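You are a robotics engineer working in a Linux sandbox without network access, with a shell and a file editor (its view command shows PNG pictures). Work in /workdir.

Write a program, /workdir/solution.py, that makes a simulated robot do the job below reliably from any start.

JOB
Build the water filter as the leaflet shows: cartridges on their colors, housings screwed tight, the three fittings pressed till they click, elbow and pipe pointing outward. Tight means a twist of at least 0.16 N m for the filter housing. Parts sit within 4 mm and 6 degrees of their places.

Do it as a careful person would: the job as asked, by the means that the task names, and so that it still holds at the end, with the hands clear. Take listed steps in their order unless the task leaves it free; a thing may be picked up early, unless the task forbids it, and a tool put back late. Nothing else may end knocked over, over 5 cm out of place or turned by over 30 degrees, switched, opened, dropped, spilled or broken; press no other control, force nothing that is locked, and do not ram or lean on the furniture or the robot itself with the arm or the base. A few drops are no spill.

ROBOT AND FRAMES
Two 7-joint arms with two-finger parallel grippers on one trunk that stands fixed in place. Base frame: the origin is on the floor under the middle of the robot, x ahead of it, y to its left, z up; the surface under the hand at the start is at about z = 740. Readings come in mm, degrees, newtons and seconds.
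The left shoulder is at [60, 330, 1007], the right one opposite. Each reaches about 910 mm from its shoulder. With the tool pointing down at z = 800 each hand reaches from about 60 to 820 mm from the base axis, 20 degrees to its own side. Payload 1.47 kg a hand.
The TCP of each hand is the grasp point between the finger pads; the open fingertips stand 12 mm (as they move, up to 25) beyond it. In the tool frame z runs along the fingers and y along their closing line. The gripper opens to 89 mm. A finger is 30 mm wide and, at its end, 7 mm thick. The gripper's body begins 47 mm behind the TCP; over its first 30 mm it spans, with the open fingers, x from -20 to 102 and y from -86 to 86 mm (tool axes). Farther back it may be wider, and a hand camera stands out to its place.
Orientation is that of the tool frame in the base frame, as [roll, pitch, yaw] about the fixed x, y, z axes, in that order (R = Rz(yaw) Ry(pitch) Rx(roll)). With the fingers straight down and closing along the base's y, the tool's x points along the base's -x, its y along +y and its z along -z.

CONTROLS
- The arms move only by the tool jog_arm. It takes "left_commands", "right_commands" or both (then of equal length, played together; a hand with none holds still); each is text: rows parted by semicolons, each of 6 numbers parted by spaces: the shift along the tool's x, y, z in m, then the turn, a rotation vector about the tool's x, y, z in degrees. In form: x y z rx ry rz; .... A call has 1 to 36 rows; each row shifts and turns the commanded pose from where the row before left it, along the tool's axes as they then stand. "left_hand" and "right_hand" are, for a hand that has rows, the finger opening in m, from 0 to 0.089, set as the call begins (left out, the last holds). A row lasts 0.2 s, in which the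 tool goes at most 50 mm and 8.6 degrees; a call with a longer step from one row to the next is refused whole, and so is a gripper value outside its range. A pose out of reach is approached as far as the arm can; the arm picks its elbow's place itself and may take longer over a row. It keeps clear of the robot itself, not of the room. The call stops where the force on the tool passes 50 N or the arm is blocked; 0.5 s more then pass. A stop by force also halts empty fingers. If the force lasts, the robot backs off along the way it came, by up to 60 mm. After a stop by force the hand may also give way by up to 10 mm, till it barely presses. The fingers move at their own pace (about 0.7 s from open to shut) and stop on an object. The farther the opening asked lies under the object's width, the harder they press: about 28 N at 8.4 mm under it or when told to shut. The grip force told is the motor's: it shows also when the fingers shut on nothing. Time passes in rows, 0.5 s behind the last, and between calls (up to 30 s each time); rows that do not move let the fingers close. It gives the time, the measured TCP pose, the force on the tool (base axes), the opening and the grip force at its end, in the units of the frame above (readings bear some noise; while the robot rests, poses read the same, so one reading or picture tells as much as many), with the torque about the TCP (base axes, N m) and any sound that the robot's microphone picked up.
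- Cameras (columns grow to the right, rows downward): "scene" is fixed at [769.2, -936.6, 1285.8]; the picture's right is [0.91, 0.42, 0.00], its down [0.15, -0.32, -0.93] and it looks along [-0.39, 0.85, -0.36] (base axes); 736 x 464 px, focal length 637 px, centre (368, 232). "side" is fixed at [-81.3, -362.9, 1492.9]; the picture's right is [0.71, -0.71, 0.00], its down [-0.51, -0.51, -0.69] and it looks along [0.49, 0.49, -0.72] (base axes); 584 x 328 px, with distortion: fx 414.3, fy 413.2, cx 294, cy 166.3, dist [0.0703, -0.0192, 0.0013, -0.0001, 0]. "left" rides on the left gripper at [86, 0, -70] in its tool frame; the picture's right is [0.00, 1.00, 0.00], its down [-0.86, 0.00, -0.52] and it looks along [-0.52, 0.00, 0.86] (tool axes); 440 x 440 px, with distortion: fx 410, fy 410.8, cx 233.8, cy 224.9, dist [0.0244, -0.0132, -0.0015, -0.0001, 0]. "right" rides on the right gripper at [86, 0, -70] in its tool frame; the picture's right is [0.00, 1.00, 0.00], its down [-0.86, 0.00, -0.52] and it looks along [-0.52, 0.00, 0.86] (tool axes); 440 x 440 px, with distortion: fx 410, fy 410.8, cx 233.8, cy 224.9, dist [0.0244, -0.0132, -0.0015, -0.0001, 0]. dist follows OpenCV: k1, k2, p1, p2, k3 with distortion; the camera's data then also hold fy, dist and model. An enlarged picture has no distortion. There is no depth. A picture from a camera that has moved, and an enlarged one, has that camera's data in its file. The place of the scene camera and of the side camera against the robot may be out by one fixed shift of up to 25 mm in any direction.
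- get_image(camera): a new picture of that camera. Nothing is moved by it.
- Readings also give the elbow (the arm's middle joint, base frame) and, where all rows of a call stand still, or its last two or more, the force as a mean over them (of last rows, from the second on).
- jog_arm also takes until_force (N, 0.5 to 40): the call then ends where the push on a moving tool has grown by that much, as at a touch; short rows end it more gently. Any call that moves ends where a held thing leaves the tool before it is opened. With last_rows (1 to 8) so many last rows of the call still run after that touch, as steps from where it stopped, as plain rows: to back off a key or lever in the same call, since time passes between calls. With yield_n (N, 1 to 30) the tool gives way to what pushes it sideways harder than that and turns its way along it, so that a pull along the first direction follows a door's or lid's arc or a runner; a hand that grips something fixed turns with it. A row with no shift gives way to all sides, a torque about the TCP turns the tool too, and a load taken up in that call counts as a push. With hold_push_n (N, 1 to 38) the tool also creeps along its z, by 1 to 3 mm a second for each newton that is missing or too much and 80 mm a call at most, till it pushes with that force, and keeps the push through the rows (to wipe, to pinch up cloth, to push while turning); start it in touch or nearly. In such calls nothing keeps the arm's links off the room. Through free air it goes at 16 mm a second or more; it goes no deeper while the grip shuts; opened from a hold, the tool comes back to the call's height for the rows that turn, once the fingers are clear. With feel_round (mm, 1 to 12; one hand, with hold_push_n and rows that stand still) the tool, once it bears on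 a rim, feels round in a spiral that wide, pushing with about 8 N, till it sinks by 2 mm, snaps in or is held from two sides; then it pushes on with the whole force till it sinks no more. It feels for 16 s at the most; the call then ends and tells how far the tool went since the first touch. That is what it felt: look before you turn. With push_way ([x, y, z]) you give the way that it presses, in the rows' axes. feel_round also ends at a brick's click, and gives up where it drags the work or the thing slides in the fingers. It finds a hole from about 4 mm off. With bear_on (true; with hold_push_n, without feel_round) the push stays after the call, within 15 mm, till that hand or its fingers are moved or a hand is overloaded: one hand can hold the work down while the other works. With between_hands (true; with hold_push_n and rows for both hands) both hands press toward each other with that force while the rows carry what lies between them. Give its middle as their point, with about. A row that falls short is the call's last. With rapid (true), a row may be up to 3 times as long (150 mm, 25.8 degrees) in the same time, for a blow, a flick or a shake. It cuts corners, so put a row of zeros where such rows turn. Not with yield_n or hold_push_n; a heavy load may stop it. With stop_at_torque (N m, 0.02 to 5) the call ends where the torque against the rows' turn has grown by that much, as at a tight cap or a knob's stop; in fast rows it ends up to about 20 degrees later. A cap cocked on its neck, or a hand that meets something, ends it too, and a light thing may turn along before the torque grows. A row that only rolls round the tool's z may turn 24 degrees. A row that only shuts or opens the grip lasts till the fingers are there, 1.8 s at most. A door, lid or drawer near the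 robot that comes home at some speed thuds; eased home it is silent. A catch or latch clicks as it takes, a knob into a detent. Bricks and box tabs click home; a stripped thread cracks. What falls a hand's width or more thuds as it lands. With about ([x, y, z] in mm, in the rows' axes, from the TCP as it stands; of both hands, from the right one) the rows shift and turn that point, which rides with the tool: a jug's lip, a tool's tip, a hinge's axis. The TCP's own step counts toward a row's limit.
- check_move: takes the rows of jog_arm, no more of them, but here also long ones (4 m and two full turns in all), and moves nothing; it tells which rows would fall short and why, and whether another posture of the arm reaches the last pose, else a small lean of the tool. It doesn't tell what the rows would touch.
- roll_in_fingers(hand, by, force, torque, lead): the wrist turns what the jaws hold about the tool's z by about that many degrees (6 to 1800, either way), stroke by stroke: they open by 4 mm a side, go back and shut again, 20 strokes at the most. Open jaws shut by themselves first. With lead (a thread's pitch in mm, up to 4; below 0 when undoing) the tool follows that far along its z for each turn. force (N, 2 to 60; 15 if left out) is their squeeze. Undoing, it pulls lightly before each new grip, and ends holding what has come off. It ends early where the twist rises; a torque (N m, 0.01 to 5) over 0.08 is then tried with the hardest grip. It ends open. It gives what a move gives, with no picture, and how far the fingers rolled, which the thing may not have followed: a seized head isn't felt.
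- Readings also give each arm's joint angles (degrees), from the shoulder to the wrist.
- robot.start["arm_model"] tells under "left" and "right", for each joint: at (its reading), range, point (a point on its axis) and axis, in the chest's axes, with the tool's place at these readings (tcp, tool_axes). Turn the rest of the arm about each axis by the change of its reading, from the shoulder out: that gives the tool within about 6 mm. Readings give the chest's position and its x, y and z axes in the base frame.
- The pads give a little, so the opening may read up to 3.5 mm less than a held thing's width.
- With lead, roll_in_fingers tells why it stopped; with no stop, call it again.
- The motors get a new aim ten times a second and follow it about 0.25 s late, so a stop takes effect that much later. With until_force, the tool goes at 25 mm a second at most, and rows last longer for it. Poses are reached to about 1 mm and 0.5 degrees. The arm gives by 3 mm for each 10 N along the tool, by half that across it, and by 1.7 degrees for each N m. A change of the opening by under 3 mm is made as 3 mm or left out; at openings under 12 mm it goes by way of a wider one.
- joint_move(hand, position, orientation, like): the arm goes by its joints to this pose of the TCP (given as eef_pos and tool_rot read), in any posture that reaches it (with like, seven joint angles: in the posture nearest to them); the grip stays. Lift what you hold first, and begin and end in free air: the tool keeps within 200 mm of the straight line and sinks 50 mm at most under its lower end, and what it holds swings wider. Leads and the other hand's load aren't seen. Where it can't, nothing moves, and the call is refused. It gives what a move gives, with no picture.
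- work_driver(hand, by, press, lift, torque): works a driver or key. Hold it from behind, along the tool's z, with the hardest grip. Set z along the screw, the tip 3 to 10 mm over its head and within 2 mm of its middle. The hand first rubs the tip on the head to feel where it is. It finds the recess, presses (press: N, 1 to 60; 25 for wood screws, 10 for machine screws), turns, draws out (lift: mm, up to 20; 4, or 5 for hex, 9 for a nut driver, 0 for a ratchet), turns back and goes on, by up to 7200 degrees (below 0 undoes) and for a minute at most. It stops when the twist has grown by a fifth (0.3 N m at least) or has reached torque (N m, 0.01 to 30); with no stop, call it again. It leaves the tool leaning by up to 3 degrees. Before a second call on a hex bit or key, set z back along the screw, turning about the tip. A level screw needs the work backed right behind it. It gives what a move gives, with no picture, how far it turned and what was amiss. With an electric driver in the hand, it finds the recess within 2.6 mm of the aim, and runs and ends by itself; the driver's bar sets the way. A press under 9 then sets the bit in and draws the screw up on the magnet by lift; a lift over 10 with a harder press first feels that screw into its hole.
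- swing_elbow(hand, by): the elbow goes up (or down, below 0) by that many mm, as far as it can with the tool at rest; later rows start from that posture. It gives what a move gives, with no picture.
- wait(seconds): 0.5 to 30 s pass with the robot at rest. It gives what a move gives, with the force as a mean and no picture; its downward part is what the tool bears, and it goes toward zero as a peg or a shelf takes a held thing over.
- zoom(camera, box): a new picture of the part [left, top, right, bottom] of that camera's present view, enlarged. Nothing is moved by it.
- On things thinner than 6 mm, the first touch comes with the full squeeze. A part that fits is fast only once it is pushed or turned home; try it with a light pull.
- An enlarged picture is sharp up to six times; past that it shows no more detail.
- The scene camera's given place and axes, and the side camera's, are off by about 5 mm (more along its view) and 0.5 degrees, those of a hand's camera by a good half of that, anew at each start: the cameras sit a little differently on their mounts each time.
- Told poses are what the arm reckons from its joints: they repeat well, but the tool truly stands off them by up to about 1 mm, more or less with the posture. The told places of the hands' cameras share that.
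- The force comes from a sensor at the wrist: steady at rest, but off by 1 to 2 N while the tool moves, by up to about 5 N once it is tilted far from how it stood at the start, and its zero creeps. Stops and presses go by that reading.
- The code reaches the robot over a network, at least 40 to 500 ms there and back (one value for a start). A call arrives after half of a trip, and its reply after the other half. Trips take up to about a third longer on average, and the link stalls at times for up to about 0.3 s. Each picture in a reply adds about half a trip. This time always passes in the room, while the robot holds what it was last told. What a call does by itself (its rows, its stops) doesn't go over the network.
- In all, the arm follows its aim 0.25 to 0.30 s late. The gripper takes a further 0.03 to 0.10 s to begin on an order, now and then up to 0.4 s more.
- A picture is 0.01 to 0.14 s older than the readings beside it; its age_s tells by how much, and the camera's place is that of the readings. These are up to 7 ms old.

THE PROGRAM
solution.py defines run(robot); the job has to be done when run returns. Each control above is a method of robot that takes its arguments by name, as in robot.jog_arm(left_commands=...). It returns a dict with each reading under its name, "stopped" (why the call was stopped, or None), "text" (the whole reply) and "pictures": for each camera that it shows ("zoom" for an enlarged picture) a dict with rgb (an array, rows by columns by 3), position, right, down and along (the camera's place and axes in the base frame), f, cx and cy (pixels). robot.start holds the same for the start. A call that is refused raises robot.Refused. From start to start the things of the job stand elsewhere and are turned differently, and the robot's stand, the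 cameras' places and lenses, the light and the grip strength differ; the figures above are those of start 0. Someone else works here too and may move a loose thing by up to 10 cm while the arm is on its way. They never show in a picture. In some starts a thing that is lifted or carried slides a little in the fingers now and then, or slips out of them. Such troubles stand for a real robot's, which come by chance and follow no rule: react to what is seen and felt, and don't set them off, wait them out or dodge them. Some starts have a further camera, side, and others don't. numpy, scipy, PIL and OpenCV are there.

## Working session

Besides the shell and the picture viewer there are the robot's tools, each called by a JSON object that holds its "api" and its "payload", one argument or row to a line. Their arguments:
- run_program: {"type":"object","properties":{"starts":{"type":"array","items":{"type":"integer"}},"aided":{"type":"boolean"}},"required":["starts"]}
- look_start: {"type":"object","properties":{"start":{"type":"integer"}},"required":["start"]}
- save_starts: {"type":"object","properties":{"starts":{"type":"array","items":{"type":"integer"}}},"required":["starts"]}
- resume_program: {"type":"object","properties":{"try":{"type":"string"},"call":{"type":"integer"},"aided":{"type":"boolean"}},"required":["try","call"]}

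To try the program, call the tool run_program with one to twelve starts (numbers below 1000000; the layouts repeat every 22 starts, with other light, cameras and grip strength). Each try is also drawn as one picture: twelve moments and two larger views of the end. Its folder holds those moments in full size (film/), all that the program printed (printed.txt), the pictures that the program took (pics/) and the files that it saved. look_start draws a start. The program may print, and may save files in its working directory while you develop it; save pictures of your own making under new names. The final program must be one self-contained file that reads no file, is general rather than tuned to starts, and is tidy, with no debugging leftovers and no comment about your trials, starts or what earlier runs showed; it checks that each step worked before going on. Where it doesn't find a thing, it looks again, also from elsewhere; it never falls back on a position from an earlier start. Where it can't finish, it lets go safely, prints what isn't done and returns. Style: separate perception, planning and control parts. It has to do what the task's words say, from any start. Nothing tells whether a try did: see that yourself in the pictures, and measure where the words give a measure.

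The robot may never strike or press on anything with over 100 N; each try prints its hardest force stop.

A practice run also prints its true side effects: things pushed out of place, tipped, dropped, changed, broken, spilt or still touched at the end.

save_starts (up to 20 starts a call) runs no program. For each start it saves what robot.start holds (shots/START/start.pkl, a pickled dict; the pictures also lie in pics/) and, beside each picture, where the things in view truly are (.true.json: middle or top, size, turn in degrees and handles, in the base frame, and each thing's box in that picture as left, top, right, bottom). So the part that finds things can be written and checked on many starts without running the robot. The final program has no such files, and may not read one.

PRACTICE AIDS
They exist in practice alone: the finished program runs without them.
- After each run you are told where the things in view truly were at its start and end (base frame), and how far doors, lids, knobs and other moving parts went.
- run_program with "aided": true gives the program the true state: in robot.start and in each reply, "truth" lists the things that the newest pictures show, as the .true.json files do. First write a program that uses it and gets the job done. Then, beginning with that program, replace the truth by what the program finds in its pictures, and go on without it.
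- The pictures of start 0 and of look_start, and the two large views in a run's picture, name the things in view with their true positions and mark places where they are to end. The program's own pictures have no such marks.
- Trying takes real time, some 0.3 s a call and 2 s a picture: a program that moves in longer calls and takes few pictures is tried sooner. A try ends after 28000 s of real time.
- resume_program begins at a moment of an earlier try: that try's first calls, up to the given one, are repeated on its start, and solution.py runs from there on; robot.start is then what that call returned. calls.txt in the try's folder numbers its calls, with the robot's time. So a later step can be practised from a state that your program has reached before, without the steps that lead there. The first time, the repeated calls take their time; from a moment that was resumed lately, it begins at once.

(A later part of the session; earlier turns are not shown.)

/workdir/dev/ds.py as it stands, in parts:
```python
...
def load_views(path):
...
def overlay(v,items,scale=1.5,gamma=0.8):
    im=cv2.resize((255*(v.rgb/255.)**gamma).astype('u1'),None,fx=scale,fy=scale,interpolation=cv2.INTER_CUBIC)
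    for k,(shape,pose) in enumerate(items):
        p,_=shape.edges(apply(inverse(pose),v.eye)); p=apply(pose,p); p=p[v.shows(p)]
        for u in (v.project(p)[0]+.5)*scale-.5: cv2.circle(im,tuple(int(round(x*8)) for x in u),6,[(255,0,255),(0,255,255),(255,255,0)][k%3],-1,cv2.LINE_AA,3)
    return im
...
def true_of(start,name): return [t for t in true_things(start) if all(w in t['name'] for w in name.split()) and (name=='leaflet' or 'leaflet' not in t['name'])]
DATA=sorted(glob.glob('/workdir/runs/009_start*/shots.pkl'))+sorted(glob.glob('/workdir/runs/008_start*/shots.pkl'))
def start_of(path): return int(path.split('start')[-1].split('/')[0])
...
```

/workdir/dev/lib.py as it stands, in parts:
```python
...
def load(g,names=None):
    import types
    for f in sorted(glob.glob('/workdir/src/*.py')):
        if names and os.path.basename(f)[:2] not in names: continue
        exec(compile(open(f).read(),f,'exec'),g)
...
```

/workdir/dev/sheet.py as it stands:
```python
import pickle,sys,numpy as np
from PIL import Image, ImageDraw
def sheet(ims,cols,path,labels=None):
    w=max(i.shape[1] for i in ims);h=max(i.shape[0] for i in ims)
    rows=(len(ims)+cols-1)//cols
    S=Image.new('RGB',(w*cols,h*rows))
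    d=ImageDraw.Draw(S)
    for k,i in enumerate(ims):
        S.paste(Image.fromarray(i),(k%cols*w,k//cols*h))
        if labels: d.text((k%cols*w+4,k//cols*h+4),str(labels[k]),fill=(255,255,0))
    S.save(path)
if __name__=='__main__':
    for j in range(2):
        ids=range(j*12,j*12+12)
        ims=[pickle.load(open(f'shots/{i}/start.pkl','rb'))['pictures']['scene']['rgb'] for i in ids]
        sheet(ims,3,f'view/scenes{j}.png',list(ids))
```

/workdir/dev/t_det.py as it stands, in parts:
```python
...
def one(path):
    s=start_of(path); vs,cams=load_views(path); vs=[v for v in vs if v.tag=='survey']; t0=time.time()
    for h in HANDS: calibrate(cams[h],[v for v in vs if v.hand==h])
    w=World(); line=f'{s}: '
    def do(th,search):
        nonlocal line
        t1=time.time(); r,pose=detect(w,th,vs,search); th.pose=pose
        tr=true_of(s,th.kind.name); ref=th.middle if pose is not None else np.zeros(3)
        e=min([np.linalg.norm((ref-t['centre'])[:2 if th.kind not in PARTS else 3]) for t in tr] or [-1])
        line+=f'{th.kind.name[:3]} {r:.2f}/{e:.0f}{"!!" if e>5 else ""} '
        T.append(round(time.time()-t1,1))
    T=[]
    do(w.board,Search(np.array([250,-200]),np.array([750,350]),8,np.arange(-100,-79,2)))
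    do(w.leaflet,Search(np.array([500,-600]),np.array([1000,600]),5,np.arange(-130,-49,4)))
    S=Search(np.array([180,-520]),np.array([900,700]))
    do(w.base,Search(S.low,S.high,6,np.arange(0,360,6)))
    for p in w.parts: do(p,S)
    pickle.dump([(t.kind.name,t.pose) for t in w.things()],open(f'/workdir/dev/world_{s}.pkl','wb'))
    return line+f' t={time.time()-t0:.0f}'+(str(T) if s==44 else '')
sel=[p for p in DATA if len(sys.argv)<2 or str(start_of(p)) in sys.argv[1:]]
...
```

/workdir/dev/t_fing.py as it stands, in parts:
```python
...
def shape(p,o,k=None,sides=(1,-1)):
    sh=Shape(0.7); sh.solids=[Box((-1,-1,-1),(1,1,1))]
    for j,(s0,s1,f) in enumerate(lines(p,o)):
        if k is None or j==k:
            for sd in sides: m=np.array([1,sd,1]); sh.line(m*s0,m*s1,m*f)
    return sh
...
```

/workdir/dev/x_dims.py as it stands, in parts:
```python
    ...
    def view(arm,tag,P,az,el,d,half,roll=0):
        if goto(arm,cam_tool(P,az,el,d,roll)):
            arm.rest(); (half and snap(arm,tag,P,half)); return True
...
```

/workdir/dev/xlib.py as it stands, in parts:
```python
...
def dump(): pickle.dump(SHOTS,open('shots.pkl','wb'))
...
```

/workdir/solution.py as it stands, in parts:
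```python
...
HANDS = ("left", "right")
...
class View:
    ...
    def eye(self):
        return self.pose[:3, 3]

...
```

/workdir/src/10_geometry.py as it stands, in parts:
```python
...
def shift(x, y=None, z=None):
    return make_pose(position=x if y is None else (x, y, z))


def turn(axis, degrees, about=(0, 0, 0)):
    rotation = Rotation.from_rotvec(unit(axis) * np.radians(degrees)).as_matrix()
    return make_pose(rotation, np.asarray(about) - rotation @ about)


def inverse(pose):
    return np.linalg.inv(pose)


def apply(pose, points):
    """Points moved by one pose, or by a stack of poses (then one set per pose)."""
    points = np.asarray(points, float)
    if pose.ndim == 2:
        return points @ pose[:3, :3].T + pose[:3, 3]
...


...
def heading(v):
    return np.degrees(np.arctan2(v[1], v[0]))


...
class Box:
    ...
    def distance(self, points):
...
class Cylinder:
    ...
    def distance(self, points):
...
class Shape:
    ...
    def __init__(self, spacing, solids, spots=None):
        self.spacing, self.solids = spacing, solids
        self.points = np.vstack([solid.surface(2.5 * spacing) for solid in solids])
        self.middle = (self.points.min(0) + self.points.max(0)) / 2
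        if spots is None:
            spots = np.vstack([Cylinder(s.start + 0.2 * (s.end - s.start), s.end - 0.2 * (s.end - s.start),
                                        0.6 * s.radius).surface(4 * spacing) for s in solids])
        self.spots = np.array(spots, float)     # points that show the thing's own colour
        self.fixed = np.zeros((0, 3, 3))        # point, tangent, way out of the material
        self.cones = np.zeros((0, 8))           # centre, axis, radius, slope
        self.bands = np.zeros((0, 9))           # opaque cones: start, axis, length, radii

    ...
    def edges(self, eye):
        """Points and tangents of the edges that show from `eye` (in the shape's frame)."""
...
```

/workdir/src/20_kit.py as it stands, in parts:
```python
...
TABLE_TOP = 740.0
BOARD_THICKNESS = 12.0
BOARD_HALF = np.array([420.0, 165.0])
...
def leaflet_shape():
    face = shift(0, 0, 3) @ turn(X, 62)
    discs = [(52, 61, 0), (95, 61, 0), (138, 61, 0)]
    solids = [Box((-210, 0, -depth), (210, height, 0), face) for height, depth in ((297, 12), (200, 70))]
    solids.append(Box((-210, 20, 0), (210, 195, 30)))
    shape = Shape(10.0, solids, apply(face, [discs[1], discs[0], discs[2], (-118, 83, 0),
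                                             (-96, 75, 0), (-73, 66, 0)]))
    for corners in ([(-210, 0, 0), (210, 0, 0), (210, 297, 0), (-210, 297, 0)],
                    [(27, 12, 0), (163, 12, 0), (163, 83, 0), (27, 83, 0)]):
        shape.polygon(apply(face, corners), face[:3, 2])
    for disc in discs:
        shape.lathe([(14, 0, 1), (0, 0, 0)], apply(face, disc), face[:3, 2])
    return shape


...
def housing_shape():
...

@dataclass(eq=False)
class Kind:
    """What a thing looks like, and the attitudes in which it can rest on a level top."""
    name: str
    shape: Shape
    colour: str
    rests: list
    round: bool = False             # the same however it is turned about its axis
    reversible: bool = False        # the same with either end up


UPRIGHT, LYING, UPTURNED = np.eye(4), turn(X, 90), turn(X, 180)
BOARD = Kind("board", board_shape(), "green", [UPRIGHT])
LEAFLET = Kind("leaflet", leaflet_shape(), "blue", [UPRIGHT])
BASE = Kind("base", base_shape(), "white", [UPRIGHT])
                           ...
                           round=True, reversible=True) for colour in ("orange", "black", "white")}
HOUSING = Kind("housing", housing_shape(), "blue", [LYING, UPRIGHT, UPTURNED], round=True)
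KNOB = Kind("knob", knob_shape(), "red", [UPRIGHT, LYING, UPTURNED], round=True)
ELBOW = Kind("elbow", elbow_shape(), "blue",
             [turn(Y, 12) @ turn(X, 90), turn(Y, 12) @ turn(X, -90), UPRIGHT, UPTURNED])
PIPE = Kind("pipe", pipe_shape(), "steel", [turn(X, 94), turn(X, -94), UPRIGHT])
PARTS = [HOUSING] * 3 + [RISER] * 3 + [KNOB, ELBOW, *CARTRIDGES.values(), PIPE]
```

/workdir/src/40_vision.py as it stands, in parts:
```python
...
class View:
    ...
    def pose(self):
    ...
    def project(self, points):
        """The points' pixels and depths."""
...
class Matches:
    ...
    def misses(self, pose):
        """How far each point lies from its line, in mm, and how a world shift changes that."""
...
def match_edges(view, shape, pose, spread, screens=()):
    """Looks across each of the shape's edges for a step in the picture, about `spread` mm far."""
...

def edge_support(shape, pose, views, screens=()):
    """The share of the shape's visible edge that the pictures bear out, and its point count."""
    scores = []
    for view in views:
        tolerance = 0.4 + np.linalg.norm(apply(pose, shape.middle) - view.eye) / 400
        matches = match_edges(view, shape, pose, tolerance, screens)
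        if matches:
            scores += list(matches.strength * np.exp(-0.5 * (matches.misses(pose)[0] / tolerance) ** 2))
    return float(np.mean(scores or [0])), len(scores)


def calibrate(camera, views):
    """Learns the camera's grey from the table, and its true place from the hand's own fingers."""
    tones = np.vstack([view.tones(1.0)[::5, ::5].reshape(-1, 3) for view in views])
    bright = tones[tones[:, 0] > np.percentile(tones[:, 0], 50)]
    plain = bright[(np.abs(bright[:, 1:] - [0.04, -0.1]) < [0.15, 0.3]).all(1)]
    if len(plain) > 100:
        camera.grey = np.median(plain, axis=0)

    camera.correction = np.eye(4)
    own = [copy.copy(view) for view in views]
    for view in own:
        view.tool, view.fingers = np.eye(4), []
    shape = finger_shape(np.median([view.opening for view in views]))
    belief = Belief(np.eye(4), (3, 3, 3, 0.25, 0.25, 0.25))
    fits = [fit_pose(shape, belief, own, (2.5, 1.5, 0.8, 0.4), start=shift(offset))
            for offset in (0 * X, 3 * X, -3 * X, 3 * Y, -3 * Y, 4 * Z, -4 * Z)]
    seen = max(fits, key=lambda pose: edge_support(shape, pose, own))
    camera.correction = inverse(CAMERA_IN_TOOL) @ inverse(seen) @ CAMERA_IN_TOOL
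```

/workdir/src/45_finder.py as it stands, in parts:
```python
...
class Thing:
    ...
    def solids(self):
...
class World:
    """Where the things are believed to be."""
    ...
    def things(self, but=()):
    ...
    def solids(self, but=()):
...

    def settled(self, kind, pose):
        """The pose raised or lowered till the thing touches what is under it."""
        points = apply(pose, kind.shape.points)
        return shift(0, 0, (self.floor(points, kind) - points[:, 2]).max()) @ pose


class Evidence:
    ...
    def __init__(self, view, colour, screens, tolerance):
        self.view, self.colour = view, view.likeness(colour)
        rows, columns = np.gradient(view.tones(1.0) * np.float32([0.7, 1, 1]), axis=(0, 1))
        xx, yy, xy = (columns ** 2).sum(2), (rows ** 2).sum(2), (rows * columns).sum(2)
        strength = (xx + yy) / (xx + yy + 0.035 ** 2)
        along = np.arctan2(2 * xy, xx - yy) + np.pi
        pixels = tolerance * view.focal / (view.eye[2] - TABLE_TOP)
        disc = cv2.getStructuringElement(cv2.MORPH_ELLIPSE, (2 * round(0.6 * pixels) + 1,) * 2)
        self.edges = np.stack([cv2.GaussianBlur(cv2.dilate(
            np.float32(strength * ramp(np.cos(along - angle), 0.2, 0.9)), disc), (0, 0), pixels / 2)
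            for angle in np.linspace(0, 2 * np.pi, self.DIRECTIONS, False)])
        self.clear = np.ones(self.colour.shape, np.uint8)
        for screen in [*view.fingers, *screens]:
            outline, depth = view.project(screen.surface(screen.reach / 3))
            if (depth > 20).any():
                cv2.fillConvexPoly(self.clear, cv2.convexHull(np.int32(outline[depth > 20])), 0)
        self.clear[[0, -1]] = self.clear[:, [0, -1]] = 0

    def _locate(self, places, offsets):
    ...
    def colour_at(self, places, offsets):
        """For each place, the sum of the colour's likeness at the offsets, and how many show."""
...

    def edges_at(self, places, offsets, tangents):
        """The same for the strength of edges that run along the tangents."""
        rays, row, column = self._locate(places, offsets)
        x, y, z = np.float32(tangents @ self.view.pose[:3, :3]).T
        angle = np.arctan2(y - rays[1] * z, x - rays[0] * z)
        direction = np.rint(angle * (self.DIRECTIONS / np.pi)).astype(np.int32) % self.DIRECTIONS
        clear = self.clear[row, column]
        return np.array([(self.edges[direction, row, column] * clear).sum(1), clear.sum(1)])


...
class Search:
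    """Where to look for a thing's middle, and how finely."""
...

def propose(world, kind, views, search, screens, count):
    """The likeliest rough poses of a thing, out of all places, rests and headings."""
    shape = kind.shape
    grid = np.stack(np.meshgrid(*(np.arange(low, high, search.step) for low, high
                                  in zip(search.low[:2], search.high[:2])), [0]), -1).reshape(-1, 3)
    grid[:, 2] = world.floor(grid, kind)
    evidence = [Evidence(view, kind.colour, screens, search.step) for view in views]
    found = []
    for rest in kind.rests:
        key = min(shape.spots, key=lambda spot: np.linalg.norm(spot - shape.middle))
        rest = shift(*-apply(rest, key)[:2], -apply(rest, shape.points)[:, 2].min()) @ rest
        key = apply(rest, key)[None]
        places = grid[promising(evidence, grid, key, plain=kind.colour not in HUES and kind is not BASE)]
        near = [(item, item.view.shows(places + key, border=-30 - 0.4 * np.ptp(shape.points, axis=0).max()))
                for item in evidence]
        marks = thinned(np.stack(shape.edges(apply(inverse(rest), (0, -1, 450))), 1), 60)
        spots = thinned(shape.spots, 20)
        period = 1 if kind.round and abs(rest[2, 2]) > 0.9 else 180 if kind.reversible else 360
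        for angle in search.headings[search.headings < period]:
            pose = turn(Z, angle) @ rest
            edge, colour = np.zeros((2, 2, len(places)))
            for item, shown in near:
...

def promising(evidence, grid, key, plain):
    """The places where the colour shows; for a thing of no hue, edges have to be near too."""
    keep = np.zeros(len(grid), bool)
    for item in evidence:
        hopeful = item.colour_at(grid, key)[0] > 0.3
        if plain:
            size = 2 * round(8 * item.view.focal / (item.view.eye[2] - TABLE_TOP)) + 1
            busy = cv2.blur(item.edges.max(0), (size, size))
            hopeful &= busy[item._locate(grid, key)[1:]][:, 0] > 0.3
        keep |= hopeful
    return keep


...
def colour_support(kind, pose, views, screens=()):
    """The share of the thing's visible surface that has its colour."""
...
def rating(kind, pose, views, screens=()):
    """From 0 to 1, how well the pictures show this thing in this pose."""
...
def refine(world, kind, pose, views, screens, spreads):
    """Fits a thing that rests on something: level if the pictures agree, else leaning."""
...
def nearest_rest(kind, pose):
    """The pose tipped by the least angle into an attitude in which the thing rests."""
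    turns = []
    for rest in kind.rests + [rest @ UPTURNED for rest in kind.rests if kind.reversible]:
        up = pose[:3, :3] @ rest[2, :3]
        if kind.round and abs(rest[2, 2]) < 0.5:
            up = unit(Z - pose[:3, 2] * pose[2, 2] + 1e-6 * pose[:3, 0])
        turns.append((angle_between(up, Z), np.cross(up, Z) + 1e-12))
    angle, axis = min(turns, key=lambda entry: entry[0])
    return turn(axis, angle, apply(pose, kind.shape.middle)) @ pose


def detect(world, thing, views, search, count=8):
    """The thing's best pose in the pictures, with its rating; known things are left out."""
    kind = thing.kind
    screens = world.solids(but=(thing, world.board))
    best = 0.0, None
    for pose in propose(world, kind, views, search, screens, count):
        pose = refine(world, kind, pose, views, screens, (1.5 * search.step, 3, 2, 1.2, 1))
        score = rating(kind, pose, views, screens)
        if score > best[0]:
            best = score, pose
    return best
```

```bash
cd /workdir; python3 - <<'E'
p='src/45_finder.py'; s=open(p).read()
s=s.replace('''        places = grid[promising(evidence, grid, key, plain=kind.colour not in HUES and kind is not BASE)]
''','''        places = grid if kind is BOARD else grid[promising(evidence, grid, key, kind)]
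''')
s=s.replace('''def promising(evidence, grid, key, plain):
    """The places where the colour shows; for a thing of no hue, edges have to be near too."""
    keep = np.zeros(len(grid), bool)
    for item in evidence:
        hopeful = item.colour_at(grid, key)[0] > 0.3
        if plain:
            size = 2 * round(8 * item.view.focal / (item.view.eye[2] - TABLE_TOP)) + 1
            busy = cv2.blur(item.edges.max(0), (size, size))
            hopeful &= busy[item._locate(grid, key)[1:]][:, 0] > 0.3
        keep |= hopeful
    return keep
''','''def promising(evidence, grid, key, kind):
    """The places where the colour shows; for a thing of no hue, edges have to be near too."""
    keep = np.zeros(len(grid), bool)
    for item in evidence:
        hopeful = item.colour_at(grid, key)[0] > 0.3
        if kind.colour not in HUES:
            hopeful &= item.busy_at(grid, key, 0.12 * np.ptp(kind.shape.points, axis=0).max()) > 0.25
        keep |= hopeful
    return keep
''')
s=s.replace('''    def edges_at(self''','''    def busy_at(self, places, offset, radius):
        """For each place, how full of edges the picture is around the offset."""
        size = 2 * round(radius * self.scale) + 1
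        _, row, column = self._locate(places, offset)
        return cv2.blur(self.edges.max(0) * self.clear, (size, size))[row, column][:, 0]

    def edges_at(self''')
s=s.replace('''        pixels = tolerance * view.focal / (view.eye[2] - TABLE_TOP)
''','''        self.scale = view.focal / (view.eye[2] - TABLE_TOP)
        pixels = tolerance * self.scale
''')
s=s.replace("        key = min(shape.spots, key=lambda spot: np.linalg.norm(spot - shape.middle))\n","        key = min(shape.spots, key=lambda spot: np.linalg.norm(spot - shape.middle))\n")
open(p,'w').write(s)
p='dev/t_det.py'; s=open(p).read()
s=s.replace("S=Search(np.array([180,-520]),np.array([900,700]))","b=w.board.pose[:3,3]; S=Search(b+[-205,-560,0],b+[400,560,0])")
s=s.replace("np.array([250,-200]),np.array([750,350]),8,np.arange(-100,-79,2)","np.array([250,-200]),np.array([750,350]),10,np.arange(-100,-79,2)")
open(p,'w').write(s)
E
python3 dev/t_det.py
```

```text
44: boa 0.55/3 lea 0.18/6!! bas 0.73/3 hou 0.76/4 hou 0.72/4 hou 0.69/2 ris 0.60/2 ris 0.54/2 ris 0.52/2 kno 0.66/4 elb 0.80/3 ora 0.62/4 bla 0.58/2 whi 0.64/4 pip 0.50/58!!  t=44[2.1, 0.9, 5.2, 2.3, 2.1, 1.6, 1.5, 1.5, 1.4, 0.9, 2.2, 1.7, 2.4, 3.3, 14.5]
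45: boa 0.58/2 lea 0.21/4 bas 0.81/0 hou 0.78/2 hou 0.76/1 hou 0.76/2 ris 0.74/1 ris 0.74/1 ris 0.67/1 kno 0.80/1 elb 0.76/1 ora 0.78/1 bla 0.74/1 whi 0.73/1 pip 0.58/2  t=46
47: boa 0.62/2 lea 0.33/-1 bas 0.82/2 hou 0.72/2 hou 0.72/2 hou 0.65/1 ris 0.75/2 ris 0.70/2 ris 0.68/2 kno 0.85/3 elb 0.74/1 ora 0.80/1 bla 0.79/1 whi 0.74/1 pip 0.47/3  t=44
48: boa 0.48/2 lea 0.21/-1 bas 0.82/2 hou 0.75/2 hou 0.73/2 hou 0.69/3 ris 0.67/2 ris 0.64/3 ris 0.64/3 kno 0.73/3 elb 0.61/2 ora 0.85/2 bla 0.83/2 whi 0.62/2 pip 0.51/2  t=42
49: boa 0.59/1 lea 0.21/-1 bas 0.74/0 hou 0.74/1 hou 0.72/2 hou 0.71/1 ris 0.73/2 ris 0.65/2 ris 0.62/2 kno 0.73/2 elb 0.72/1 ora 0.87/1 bla 0.75/0 whi 0.69/0 pip 0.62/5!!  t=46
50: boa 0.55/4 lea 0.26/18!! bas 0.82/2 hou 0.75/3 hou 0.73/1 hou 0.73/1 ris 0.73/2 ris 0.72/2 ris 0.69/2 kno 0.80/3 elb 0.68/2 ora 0.77/1 bla 0.83/1 whi 0.63/2 pip 0.56/1  t=41
52: boa 0.61/1 lea 0.33/-1 bas 0.78/1 hou 0.79/0 hou 0.18/382!! hou 0.15/84!! ris 0.75/0 ris 0.73/1 ris 0.73/1 kno 0.78/1 elb 0.28/431!! ora 0.74/1 bla 0.56/1 whi 0.75/1 pip 0.65/67!!  t=51
53: boa 0.52/3 lea 0.29/-1 bas 0.77/2 hou 0.73/2 hou 0.72/1 hou 0.62/2 ris 0.78/2 ris 0.69/2 ris 0.69/2 kno 0.70/2 elb 0.74/2 ora 0.88/1 bla 0.82/2 whi 0.67/1 pip 0.46/2  t=46
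54: boa 0.59/2 lea 0.18/6!! bas 0.79/1 hou 0.75/2 hou 0.73/2 hou 0.74/2 ris 0.72/1 ris 0.70/1 ris 0.66/1 kno 0.74/0 elb 0.74/2 ora 0.78/0 bla 0.76/1 whi 0.80/1 pip 0.65/575!!  t=45
56: boa 0.57/4 lea 0.28/2 bas 0.75/1 hou 0.75/2 hou 0.74/2 hou 0.65/2 ris 0.69/2 ris 0.69/3 ris 0.66/1 kno 0.74/2 elb 0.69/2 ora 0.73/1 bla 0.73/2 whi 0.77/1 pip 0.61/1  t=40
57: boa 0.59/1 lea 0.34/-1 bas 0.80/2 hou 0.72/2 hou 0.72/2 hou 0.70/2 ris 0.73/1 ris 0.67/1 ris 0.63/2 kno 0.77/2 elb 0.65/2 ora 0.67/2 bla 0.64/2 whi 0.59/3 pip 0.55/3  t=47
58: boa 0.62/1 lea 0.20/7!! bas 0.75/0 hou 0.77/2 hou 0.77/1 hou 0.67/1 ris 0.66/1 ris 0.65/0 ris 0.62/1 kno 0.73/1 elb 0.74/1 ora 0.82/1 bla 0.77/1 whi 0.69/1 pip 0.57/2  t=42
22: boa 0.57/2 lea 0.20/10!! bas 0.83/1 hou 0.78/2 hou 0.73/1 hou 0.74/1 ris 0.71/2 ris 0.69/2 ris 0.68/2 kno 0.77/2 elb 0.78/1 ora 0.79/1 bla 0.81/1 whi 0.78/1 pip 0.64/3  t=31
23: boa 0.61/2 lea 0.24/13!! bas 0.86/1 hou 0.80/1 hou 0.79/1 hou 0.70/1 ris 0.68/3 ris 0.62/1 ris 0.56/2 kno 0.74/1 elb 0.79/2 ora 0.79/1 bla 0.89/1 whi 0.73/0 pip 0.54/2  t=30
24: boa 0.52/2 lea 0.23/10!! bas 0.79/1 hou 0.74/1 hou 0.74/2 hou 0.71/2 ris 0.71/1 ris 0.69/2 ris 0.69/2 kno 0.73/2 elb 0.74/2 ora 0.58/0 bla 0.59/2 whi 0.69/1 pip 0.55/58!!  t=30
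25: boa 0.58/1 lea 0.30/-1 bas 0.82/1 hou 0.73/2 hou 0.71/2 hou 0.56/2 ris 0.72/1 ris 0.68/4 ris 0.59/2 kno 0.85/1 elb 0.71/1 ora 0.81/2 bla 0.76/1 whi 0.71/1 pip 0.58/1  t=30
```

```bash
cd /workdir; cat >> dev/ds.py <<'E'
KINDS={k.name:k for k in [BOARD,LEAFLET,BASE,*PARTS]}
def load_world(s):
    w=World(); free=[w.board,w.leaflet,w.base,*w.parts]
    for name,pose in pickle.load(open(f'/workdir/dev/world_{s}.pkl','rb')):
        t=next(t for t in free if t.kind.name==name and t.pose is None); t.pose=pose
    return w
def survey_views(s):
    vs,cams=load_views([p for p in DATA if start_of(p)==s][0]); vs=[v for v in vs if v.tag=='survey']
    for h in HANDS: calibrate(cams[h],[v for v in vs if v.hand==h])
    return vs
def closeup(vs,P,items,half=90,size=400):
    v=min(vs,key=lambda v:np.linalg.norm(v.project(np.array(P,float))[0]-[233,190])); sc=size/2/half
    im=overlay(v,items,sc); c=((v.project(np.array(P,float))[0]+.5)*sc).astype(int)
    return np.pad(im,((size,size),(size,size),(0,0)))[c[1]+size//2:c[1]+size*3//2,c[0]+size//2:c[0]+size*3//2]
E
cat > dev/t.py <<'E'
exec(open('/workdir/dev/ds.py').read())
ims=[]
for s in (44,52,54,24):
    vs=survey_views(s); w=load_world(s); items=[(t.kind.shape,t.pose) for t in w.things()]
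    ims+=[closeup(vs,w.parts[-1].middle,items),closeup(vs,true_of(s,'pipe')[0]['centre'],items),closeup(vs,w.leaflet.pose[:3,3],items,220)]
sheet(ims[0::3]+ims[1::3]+ims[2::3],4,'view/a.png')
E
python3 dev/t.py
```

```text
(no output)
```

View /workdir/view/a.png

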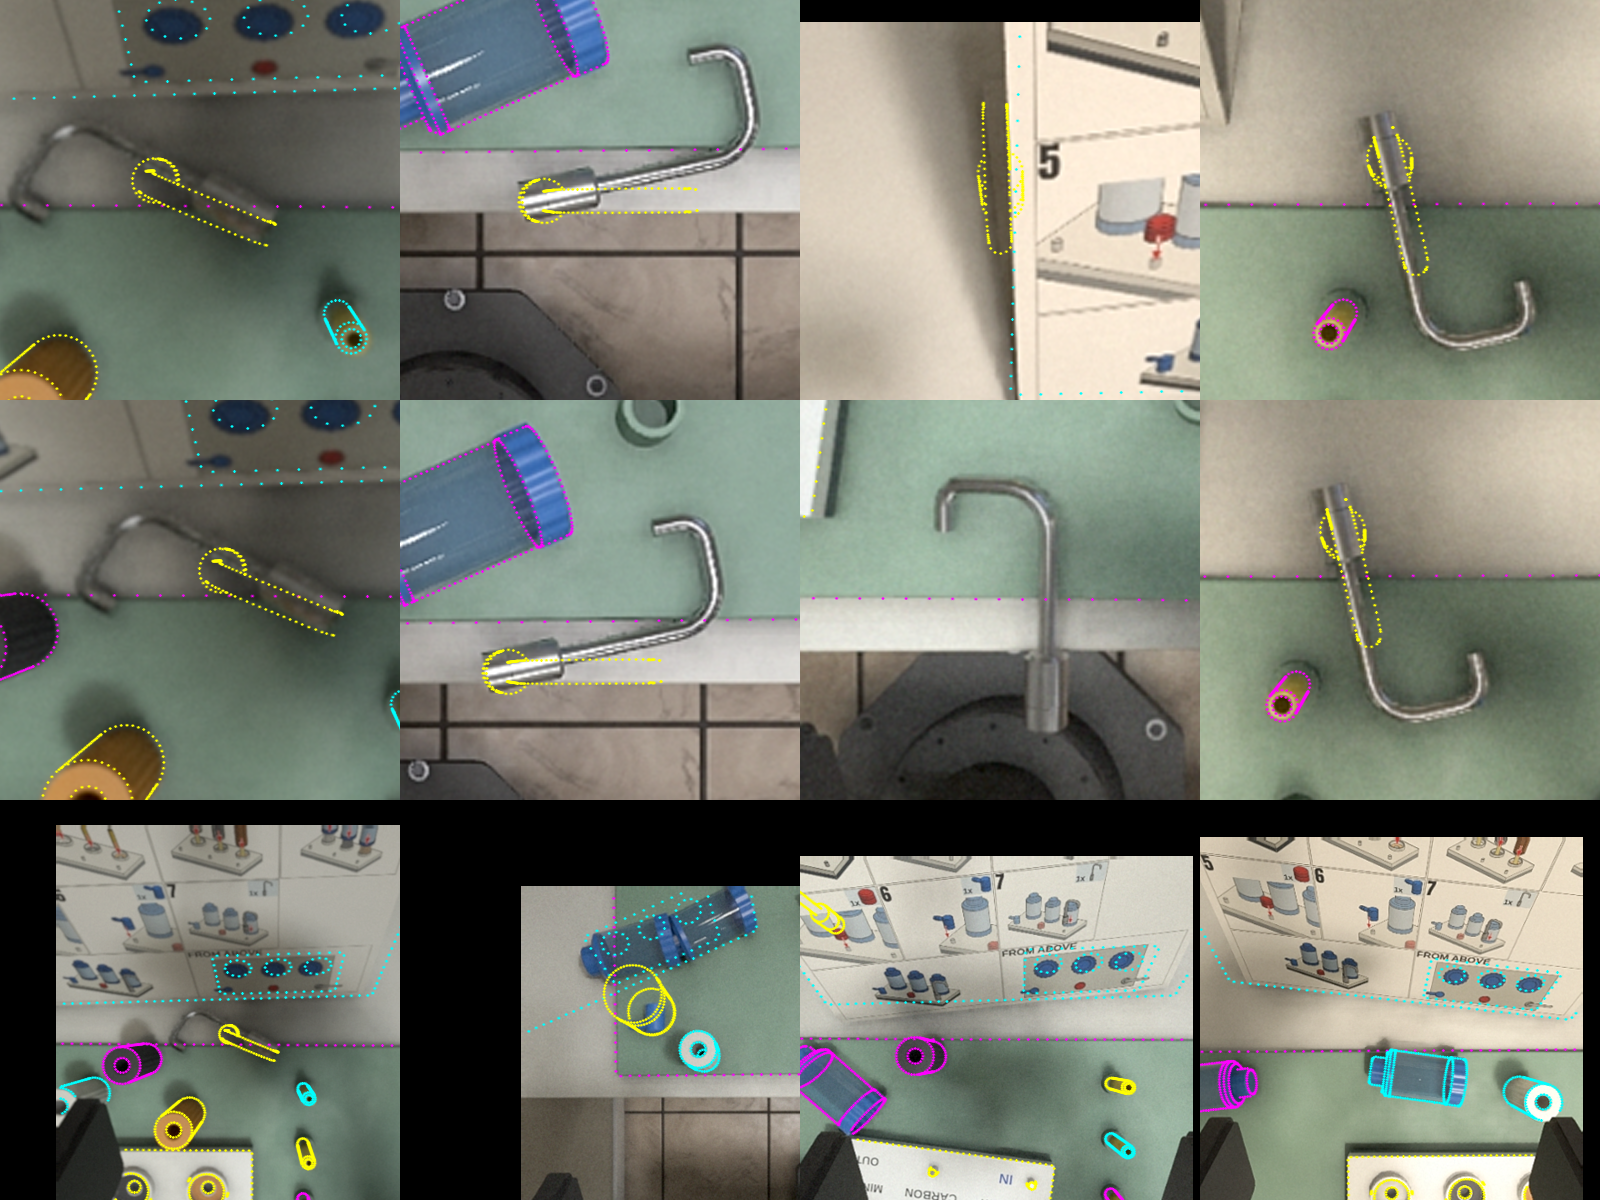

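```bash
cd /workdir; python3 - <<'E'
p='src/20_kit.py'; s=open(p).read()
s=s.replace('''    rests: list
''','''    rests: list
    rare_rests: list = field(default_factory=list)
''')
s=s.replace('''Kind("housing", housing_shape(), "blue", [LYING, UPRIGHT, UPTURNED], round=True)''','''Kind("housing", housing_shape(), "blue", [LYING, UPRIGHT], [UPTURNED], round=True)''')
s=s.replace('''             [turn(Y, 12) @ turn(X, 90), turn(Y, 12) @ turn(X, -90), UPRIGHT, UPTURNED])''','''             [turn(Y, 12) @ turn(X, 90), turn(Y, 12) @ turn(X, -90), UPRIGHT], [UPTURNED])''')
s=s.replace('''[turn(X, 94), turn(X, -94), UPRIGHT])''','''[turn(X, 94), turn(X, -94)], [UPRIGHT])''')
s=s.replace('''    for disc in discs:
        shape.lathe''','''    shape.spacing = 3.0
    for disc in discs:
        shape.lathe''')
open(p,'w').write(s)
p='src/45_finder.py'; s=open(p).read()
s=s.replace("def propose(world, kind, views, search, screens, count):","def propose(world, kind, rests, views, search, screens, count=8):").replace("    for rest in kind.rests:\n        key","    for rest in rests:\n        key")
s=s.replace("    for rest in kind.rests + [rest @ UPTURNED for rest in kind.rests if kind.reversible]:","    for rest in kind.rests + kind.rare_rests + [UPTURNED] * kind.reversible:")
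a=s.index("def detect(")
s=s[:a]+'''def detect(world, thing, views, search):
    """The thing's best pose in the pictures, with its rating; known things are left out."""
    kind = thing.kind
    screens = world.solids(but=(thing, world.board))
    best = 0.0, None
    for rests in (kind.rests, kind.rare_rests):
        if best[0] < LEAST_RATING:
            for pose in propose(world, kind, rests, views, search, screens):
                pose = refine(world, kind, pose, views, screens, (1.5 * search.step, 3, 2, 1.2, 1))
                best = max(best, (rating(kind, pose, views, screens), pose), key=lambda entry: entry[0])
    return best
'''
s=s.replace("@dataclass(eq=False)\nclass Thing","LEAST_RATING = 0.42\n\n\n@dataclass(eq=False)\nclass Thing")
open(p,'w').write(s)
p='dev/t_det.py'; s=open(p).read()
s=s.replace("Search(np.array([500,-600]),np.array([1000,600]),5,np.arange(-130,-49,4))","Search(w.board.pose[:3,3]+[185,-500,0],w.board.pose[:3,3]+[450,400,0],4,np.arange(-130,-49,3))")
s=s.replace("ref=th.middle if pose is not None else np.zeros(3)","ref=th.middle if th.kind is not LEAFLET else apply(pose,[0,96,0])")
s=s.replace("    pickle.dump(","""    line+='\\n    null: '
    for k in dict.fromkeys(PARTS):
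        k.rare_rests=[]; r,pose=detect(w,Thing(k),vs,S); line+=f'{k.name[:3]} {r:.2f}{"" if r<.35 else apply(pose,k.shape.middle).round()} '
    pickle.dump(""")
s=s.replace("""line+=f'{th.kind.name[:3]} {r:.2f}/{e:.0f}{"!!" if e>5 else ""} '""","""line+=f'{th.kind.name[:3]} {r:.2f}/{e:.0f}{"!!" if e>5 else ""} ' if (r<.6 or e>4) else ''""")
open(p,'w').write(s)
E
python3 dev/t_det.py
```

```text
44: boa 0.55/3 lea 0.22/3 hou 0.72/4 ris 0.54/2 ris 0.52/2 bla 0.58/2 pip 0.49/51!! 
    null: hou 0.09 ris 0.09 kno 0.39[279.  56. 767.] elb 0.45[481. 353. 764.] ora 0.22 bla 0.54[223. 262. 760.] whi 0.41[619.  46. 760.] pip 0.42[209. 142. 749.]  t=66[2.2, 1.3, 5.8, 2.3, 2.2, 1.7, 1.5, 1.5, 1.5, 1.0, 2.1, 1.7, 2.3, 3.3, 10.4]
45: boa 0.58/2 lea 0.26/7!! pip 0.58/2 
    null: hou 0.23 ris 0.21 kno 0.19 elb 0.46[343. 333. 770.] ora 0.27 bla 0.40[215. 135. 760.] whi 0.32 pip 0.44[205. 283. 749.]  t=64
47: lea 0.34/-1 pip 0.47/3 
    null: hou 0.13 ris 0.13 kno 0.14 elb 0.60[578. 338. 764.] ora 0.29 bla 0.26 whi 0.35 pip 0.33  t=63
48: boa 0.48/2 lea 0.23/-1 pip 0.51/2 
    null: hou 0.12 ris 0.12 kno 0.12 elb 0.41[437. 130. 761.] ora 0.29 bla 0.28 whi 0.34 pip 0.39[366. 305. 751.]  t=65
49: boa 0.59/1 lea 0.22/-1 pip 0.62/5!! 
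    null: hou 0.16 ris 0.15 kno 0.24 elb 0.39[526. 441. 769.] ora 0.21 bla 0.43[851. 269. 760.] whi 0.50[336. 204. 766.] pip 0.44[ 344. -223.  763.]  t=72
50: boa 0.55/4 lea 0.24/17!! pip 0.56/1 
    null: hou 0.15 ris 0.18 kno 0.00 elb 0.46[623. 135. 769.] ora 0.50[566. 284. 794.] bla 0.25 whi 0.37[331. 320. 769.] pip 0.34  t=60
52: lea 0.24/-1 bla 0.56/1 
    null: hou 0.36[392.  -5. 809.] ris 0.23 kno 0.18 elb 0.55[509. 493. 773.] ora 0.34 bla 0.32 whi 0.50[ 336. -108.  760.] pip 0.46[808. 394. 749.]  t=66
53: boa 0.52/3 lea 0.33/-1 pip 0.46/2 
    null: hou 0.15 ris 0.15 kno 0.13 elb 0.21 ora 0.20 bla 0.22 whi 0.36[375.  15. 760.] pip 0.34  t=72
54: boa 0.59/2 lea 0.24/9!! 
    null: hou 0.14 ris 0.22 kno 0.00 elb 0.22 ora 0.39[579. 285. 794.] bla 0.41[268. -78. 762.] whi 0.44[ 274. -321.  772.] pip 0.39[ 256. -136.  749.]  t=71
56: boa 0.57/4 lea 0.36/4 
    null: hou 0.15 ris 0.20 kno 0.07 elb 0.26 ora 0.39[303. -21. 795.] bla 0.54[223.  -7. 772.] whi 0.51[ 232. -364.  765.] pip 0.46[208. -14. 749.]  t=61
57: boa 0.59/1 lea 0.33/-1 whi 0.59/3 pip 0.55/3 
    null: hou 0.24 ris 0.19 kno 0.16 elb 0.49[611. 195. 761.] ora 0.16 bla 0.30 whi 0.34 pip 0.32  t=68
58: lea 0.24/7!! pip 0.57/2 
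    null: hou 0.13 ris 0.11 kno 0.00 elb 0.36[458. 450. 770.] ora 0.26 bla 0.38[268. 242. 760.] whi 0.35 pip 0.35[268. 252. 749.]  t=67
22: boa 0.57/2 lea 0.28/11!! 
    null: hou 0.22 ris 0.39[402. -83. 786.] kno 0.06 elb 0.59[535. 468. 773.] ora 0.45[499.  71. 795.] bla 0.64[220.  68. 760.] whi 0.43[614.  46. 763.] pip 0.51[207.  54. 749.]  t=48
23: lea 0.25/13!! ris 0.56/2 pip 0.54/2 
    null: hou 0.14 ris 0.26 kno 0.10 elb 0.32 ora 0.54[578. 435. 795.] bla 0.50[230. 309. 783.] whi 0.32 pip 0.38[ 210. -146.  752.]  t=50
24: boa 0.52/2 lea 0.24/11!! ora 0.58/0 bla 0.59/2 pip 0.54/4 
    null: hou 0.14 ris 0.00 kno 0.18 elb 0.32 ora 0.13 bla 0.57[268. 290. 766.] whi 0.38[308. -43. 760.] pip 0.47[ 258. -175.  753.]  t=49
25: boa 0.58/1 lea 0.29/-1 hou 0.56/2 ris 0.59/2 pip 0.58/1 
    null: hou 0.19 ris 0.19 kno 0.11 elb 0.55[573. 311. 769.] ora 0.15 bla 0.31 whi 0.54[394. 283. 773.] pip 0.54[913. 300. 749.]  t=50
```

```bash
cd /workdir; python3 - <<'E'
p='src/40_vision.py'; s=open(p).read()
a=s.index("def edge_support("); b=s.index("def calibrate(")
s=s[:a]+'''def edge_support(shape, pose, views, screens=()):
    """How well the pictures bear out the shape's edges in all its zones, and how many were tried."""
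    sums, counts = np.zeros((2, len(shape.zones)))
    for view in views:
        tolerance = 0.4 + np.linalg.norm(apply(pose, shape.middle) - view.eye) / 400
        matches = match_edges(view, shape, pose, tolerance, screens)
        if matches:
            zone = np.linalg.norm(matches.points[:, None] - shape.zones, axis=2).argmin(1)
            np.add.at(sums, zone, matches.strength * np.exp(-0.5 * (matches.misses(pose)[0] / tolerance) ** 2))
            np.add.at(counts, zone, 1)
    if not counts.any():
        return 0.0, 0
    means = (sums + 0.5) / (counts + 2)
    return float(np.exp(np.average(np.log(means), weights=np.sqrt(counts)))), int(counts.sum())


'''+s[b:]
open(p,'w').write(s)
p='src/10_geometry.py'; s=open(p).read()
s=s.replace('''        if spots is None:
''','''        self.zones = self.points[:1]            # points spread evenly over the shape
        while len(self.zones) < 8:
            gaps = np.linalg.norm(self.points[:, None] - self.zones, axis=2).min(1)
            self.zones = np.vstack([self.zones, self.points[gaps.argmax()]])
        if spots is None:
''')
open(p,'w').write(s)
p='src/45_finder.py'; s=open(p).read()
s=s.replace('''                best = max(best, (rating(kind, pose, views, screens), pose), key=lambda entry: entry[0])
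''','''                score = rating(kind, pose, views, screens)
                if score > best[0] and world.has_room(thing, pose):
                    best = score, pose
''')
s=s.replace('''    def settled(self''','''    def has_room(self, thing, pose):
        """Whether the thing can be there: on the table, and not inside another."""
        if thing is self.board:
            return True
        points = apply(pose, thing.kind.shape.points)
        on_table = apply(inverse(self.board.pose), points.mean(0))[1] > -BOARD_HALF[1] - TABLE_RIM
        sunk = [(solid.distance(points) < -4).mean() for solid in self.solids(but=(thing, self.board))]
        return on_table and sum(sunk) < 0.03

    def settled(self''')
open(p,'w').write(s)
p='src/20_kit.py'; s=open(p).read()
s=s.replace("BOARD_THICKNESS = 12.0","TABLE_RIM = 32.0                    # of bare table on the robot's side of the board\nBOARD_THICKNESS = 12.0")
open(p,'w').write(s)
p='dev/t_det.py'; s=open(p).read()
s=s.replace("[-205,-560,0]","[-195,-560,0]").replace("""line+=f'{k.name[:3]} {r:.2f}{"" if r<.35 else apply(pose,k.shape.middle).round()} '""","""line+='' if r<.3 else f'{k.name[:3]} {r:.2f}{apply(pose,k.shape.middle).round()} '""").replace("(r<.6 or e>4)","(r<.55 or e>5)").replace("\\n    null","null").replace("+(str(T) if s==44 else '')","")
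open(p,'w').write(s)
E
python3 dev/t_det.py
cat > dev/t.py <<'E'
exec(open('/workdir/dev/ds.py').read())
s=44
vs=survey_views(s); w=load_world(s); th=w.parts[-1]; b=w.board.pose[:3,3]; S=Search(b+[-195,-560,0],b+[400,560,0]); sc=w.solids(but=(th,w.board))
for pose in propose(w,PIPE,PIPE.rests,vs,S,sc,12):
    p2=refine(w,PIPE,pose,vs,sc,(4.5,3,2,1.2,1)); print(apply(pose,PIPE.shape.middle),round(heading(pose[:3,2])),apply(p2,PIPE.shape.middle),round(rating(PIPE,p2,vs,sc),2))
print(true_of(s,'pipe'))
E
python3 dev/t.py
```

```text
44: boa 0.53/3 lea 0.20/7!! ris 0.52/2 ris 0.50/2 pip 0.46/7!! null: whi 0.32[619.  62. 760.]  t=64
45: lea 0.21/12!! null:  t=65
47: lea 0.36/-1 null:  t=61
48: boa 0.46/2 lea 0.23/-1 pip 0.47/2 null: elb 0.37[436. 129. 761.] pip 0.40[853. 274. 749.]  t=58
49: lea 0.21/-1 pip 0.60/5!! null: whi 0.39[336. 204. 760.] pip 0.39[843. 260. 755.]  t=66
50: boa 0.53/4 lea 0.23/11!! null: pip 0.33[817. 121. 750.]  t=57
52: lea 0.23/-1 hou 0.50/3 bla 0.54/1 null: pip 0.44[809. 385. 749.]  t=59
53: boa 0.50/4 lea 0.35/-1 pip 0.42/2 null: whi 0.30[ 394. -403.  766.]  t=63
54: lea 0.22/7!! null: pip 0.48[743. 166. 749.]  t=70
56: lea 0.28/4 null:  t=61
57: lea 0.32/-1 pip 0.53/3 null:  t=66
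58: lea 0.18/6!! null: pip 0.33[273. 150. 752.]  t=65
22: lea 0.23/11!! null: whi 0.45[616.  53. 760.] pip 0.47[639.   7. 755.]  t=46
23: lea 0.22/21!! ris 0.52/2 pip 0.52/2 null:  t=48
24: boa 0.50/2 lea 0.20/11!! bla 0.54/2 pip 0.50/4 null: whi 0.30[300. 285. 762.]  t=47
25: lea 0.26/-1 null: kno 0.34[ 628. -191.  767.] pip 0.37[909. 299. 749.]  t=46
[603.4  28.5 749. ] 60 [603.4  27.9 759.9] 0.46
[645.    7.7 749. ] 70 [644.6   8.3 757.2] 0.39
[643.9   1.1 749. ] 60 [645.2   3.5 759.1] 0.38
[649.9  10.1 749. ] 60 [650.4  10.9 758.1] 0.33
[217.9 116.3 749. ] 100 [218.5 115.7 749. ] 0.28
[652.9  25.1 749. ] 60 [654.5  26.4 756.9] 0.37
[630.3  21.3 749. ] 90 [630.9  20.9 754.6] 0.29
[608.9  25.3 749. ] 50 [607.5  28.4 759.8] 0.36
[597.1  71.8 749. ] -40 [596.1  74.5 761. ] 0.37
[630.8 108.1 749. ] -40 [630.  109.7 757.6] 0.37
[636.1 108.  749. ] -50 [633.5 107.5 761. ] 0.35
[610.3  28.3 749. ] 70 [610.4  26.2 757.7] 0.34
[{'name': 'outlet pipe', 'centre': [597.0, 30.0, 760.0], 'size': [73.0, 22.0, 131.0], 'yaw': 148.0, 'tilt': 102, 'foot_top_z': [728.0, 793.0], 'box': [352, 133, 396, 164]}]
```

```bash
cd /workdir
cat > dev/t.py <<'E'
exec(open('/workdir/dev/ds.py').read())
ims=[]
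for s in (23,50,22):
    vs=survey_views(s); w=load_world(s); t=true_of(s,'leaflet')[0]; T=shift(*t['centre'][:2],740)@turn(Z,t['yaw'])@shift(0,-96,0)
    print(w.leaflet.pose[:3,3],heading(w.leaflet.pose[:3,0]),T[:3,3],t['yaw'],rating(LEAFLET,T,vs),rating(LEAFLET,w.leaflet.pose,vs),edge_support(LEAFLET.shape,T,vs),colour_support(LEAFLET,T,vs))
    ims+=[closeup(vs,apply(T,[80,20,40]),[(LEAFLET.shape,w.leaflet.pose),(LEAFLET.shape,T)],130,600)]
sheet(ims,3,'view/a.png')
E
python3 dev/t.py
```

```text
[678.5  15.6 769.9] -84.67385381362452 [679.5  35.  740. ] -84.0 0.5367191274817359 0.21506465982718861 (0.5520102707148338, 351) 1.0
[747.2 -79.9 769.8] -84.65210333516116 [758.5 -79.  740. ] -84.0 0.31544651137662877 0.22794346937129475 (0.323725947370766, 381) 1.0
[654.1  69.2 769.7] -88.47099178000569 [654.1  57.6 740. ] -88.0 0.3706357046125285 0.2329546047857147 (0.3811651280390208, 352) 1.0
```

View /workdir/view/a.png

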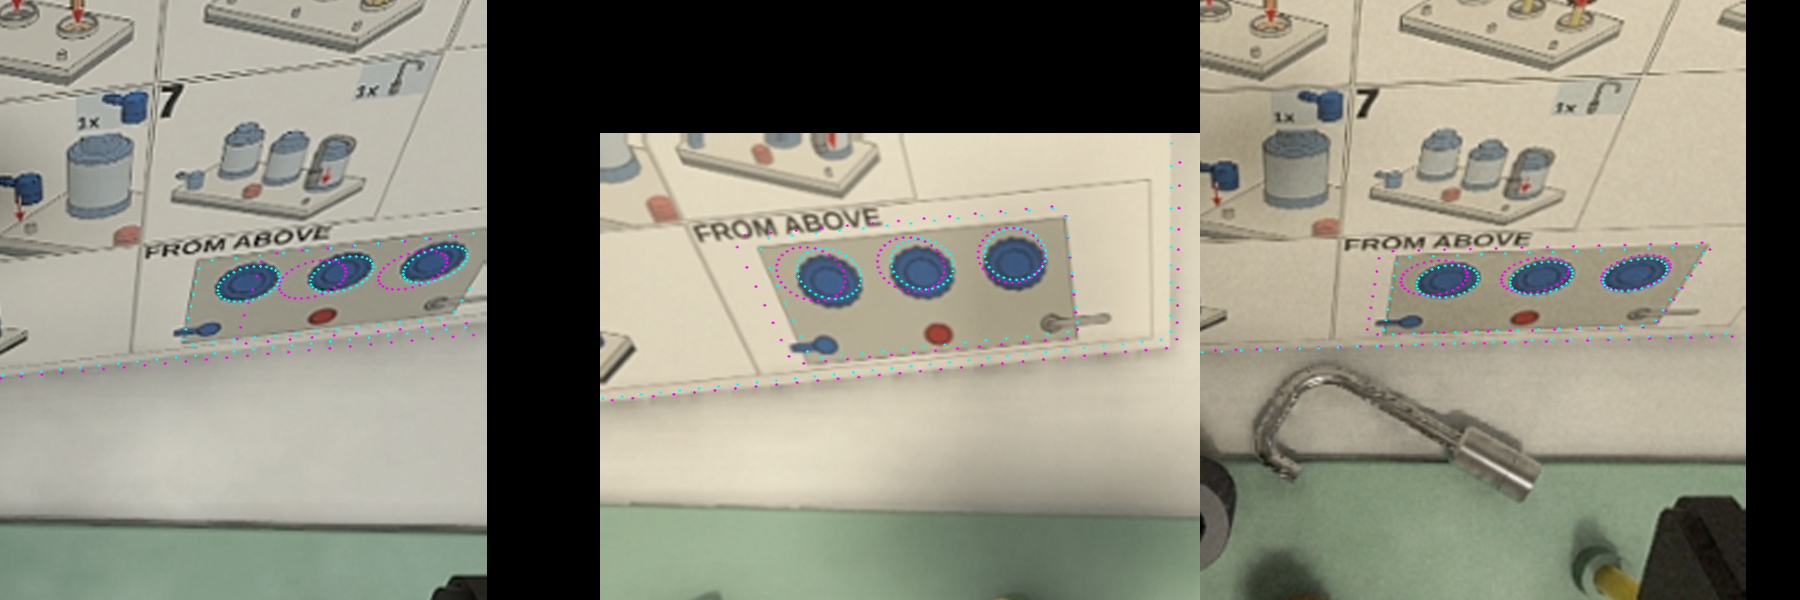

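```bash
cd /workdir; python3 - <<'E'
p='src/20_kit.py'; s=open(p).read()
s=s.replace('''    solids = [Box((-210, 0, -depth), (210, height, 0), face) for height, depth in ((297, 12), (200, 70))]
    solids.append(Box((-210, 20, 0), (210, 195, 30)))
''','''    solids = [Box((-212, 0, -6), (212, 297, 0), face), Box((-210, 45, -70), (210, 220, 0), face),
              Box((-213, -5, 0), (213, 195, 4))]
''')
open(p,'w').write(s)
E
python3 dev/t_det.py
```

```text
44: boa 0.53/3 lea 0.53/3 ris 0.52/2 ris 0.50/2 pip 0.46/7!! null: whi 0.32[619.  62. 760.]  t=66
45: null:  t=65
47: null:  t=61
48: boa 0.46/2 lea 0.54/-1 pip 0.47/2 null: elb 0.37[436. 129. 761.]  t=61
49: pip 0.60/5!! null: whi 0.39[336. 204. 760.] pip 0.31[317. 450. 757.]  t=64
50: boa 0.53/4 null: pip 0.31[354. -90. 792.]  t=56
52: hou 0.50/3 bla 0.54/1 null: pip 0.34[ 339. -109.  758.]  t=60
53: boa 0.50/4 pip 0.42/2 null: whi 0.30[ 394. -403.  766.]  t=59
54: null:  t=64
56: lea 0.49/1 null:  t=55
57: pip 0.53/3 null:  t=60
58: lea 0.54/0 null: pip 0.33[273. 150. 752.]  t=64
22: null: whi 0.45[616.  53. 760.] pip 0.54[640.   6. 755.]  t=41
23: ris 0.52/2 pip 0.52/2 null:  t=43
24: boa 0.50/2 lea 0.54/2 bla 0.54/2 pip 0.50/4 null: whi 0.30[300. 285. 762.]  t=41
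25: null: kno 0.34[ 628. -191.  767.]  t=42
```

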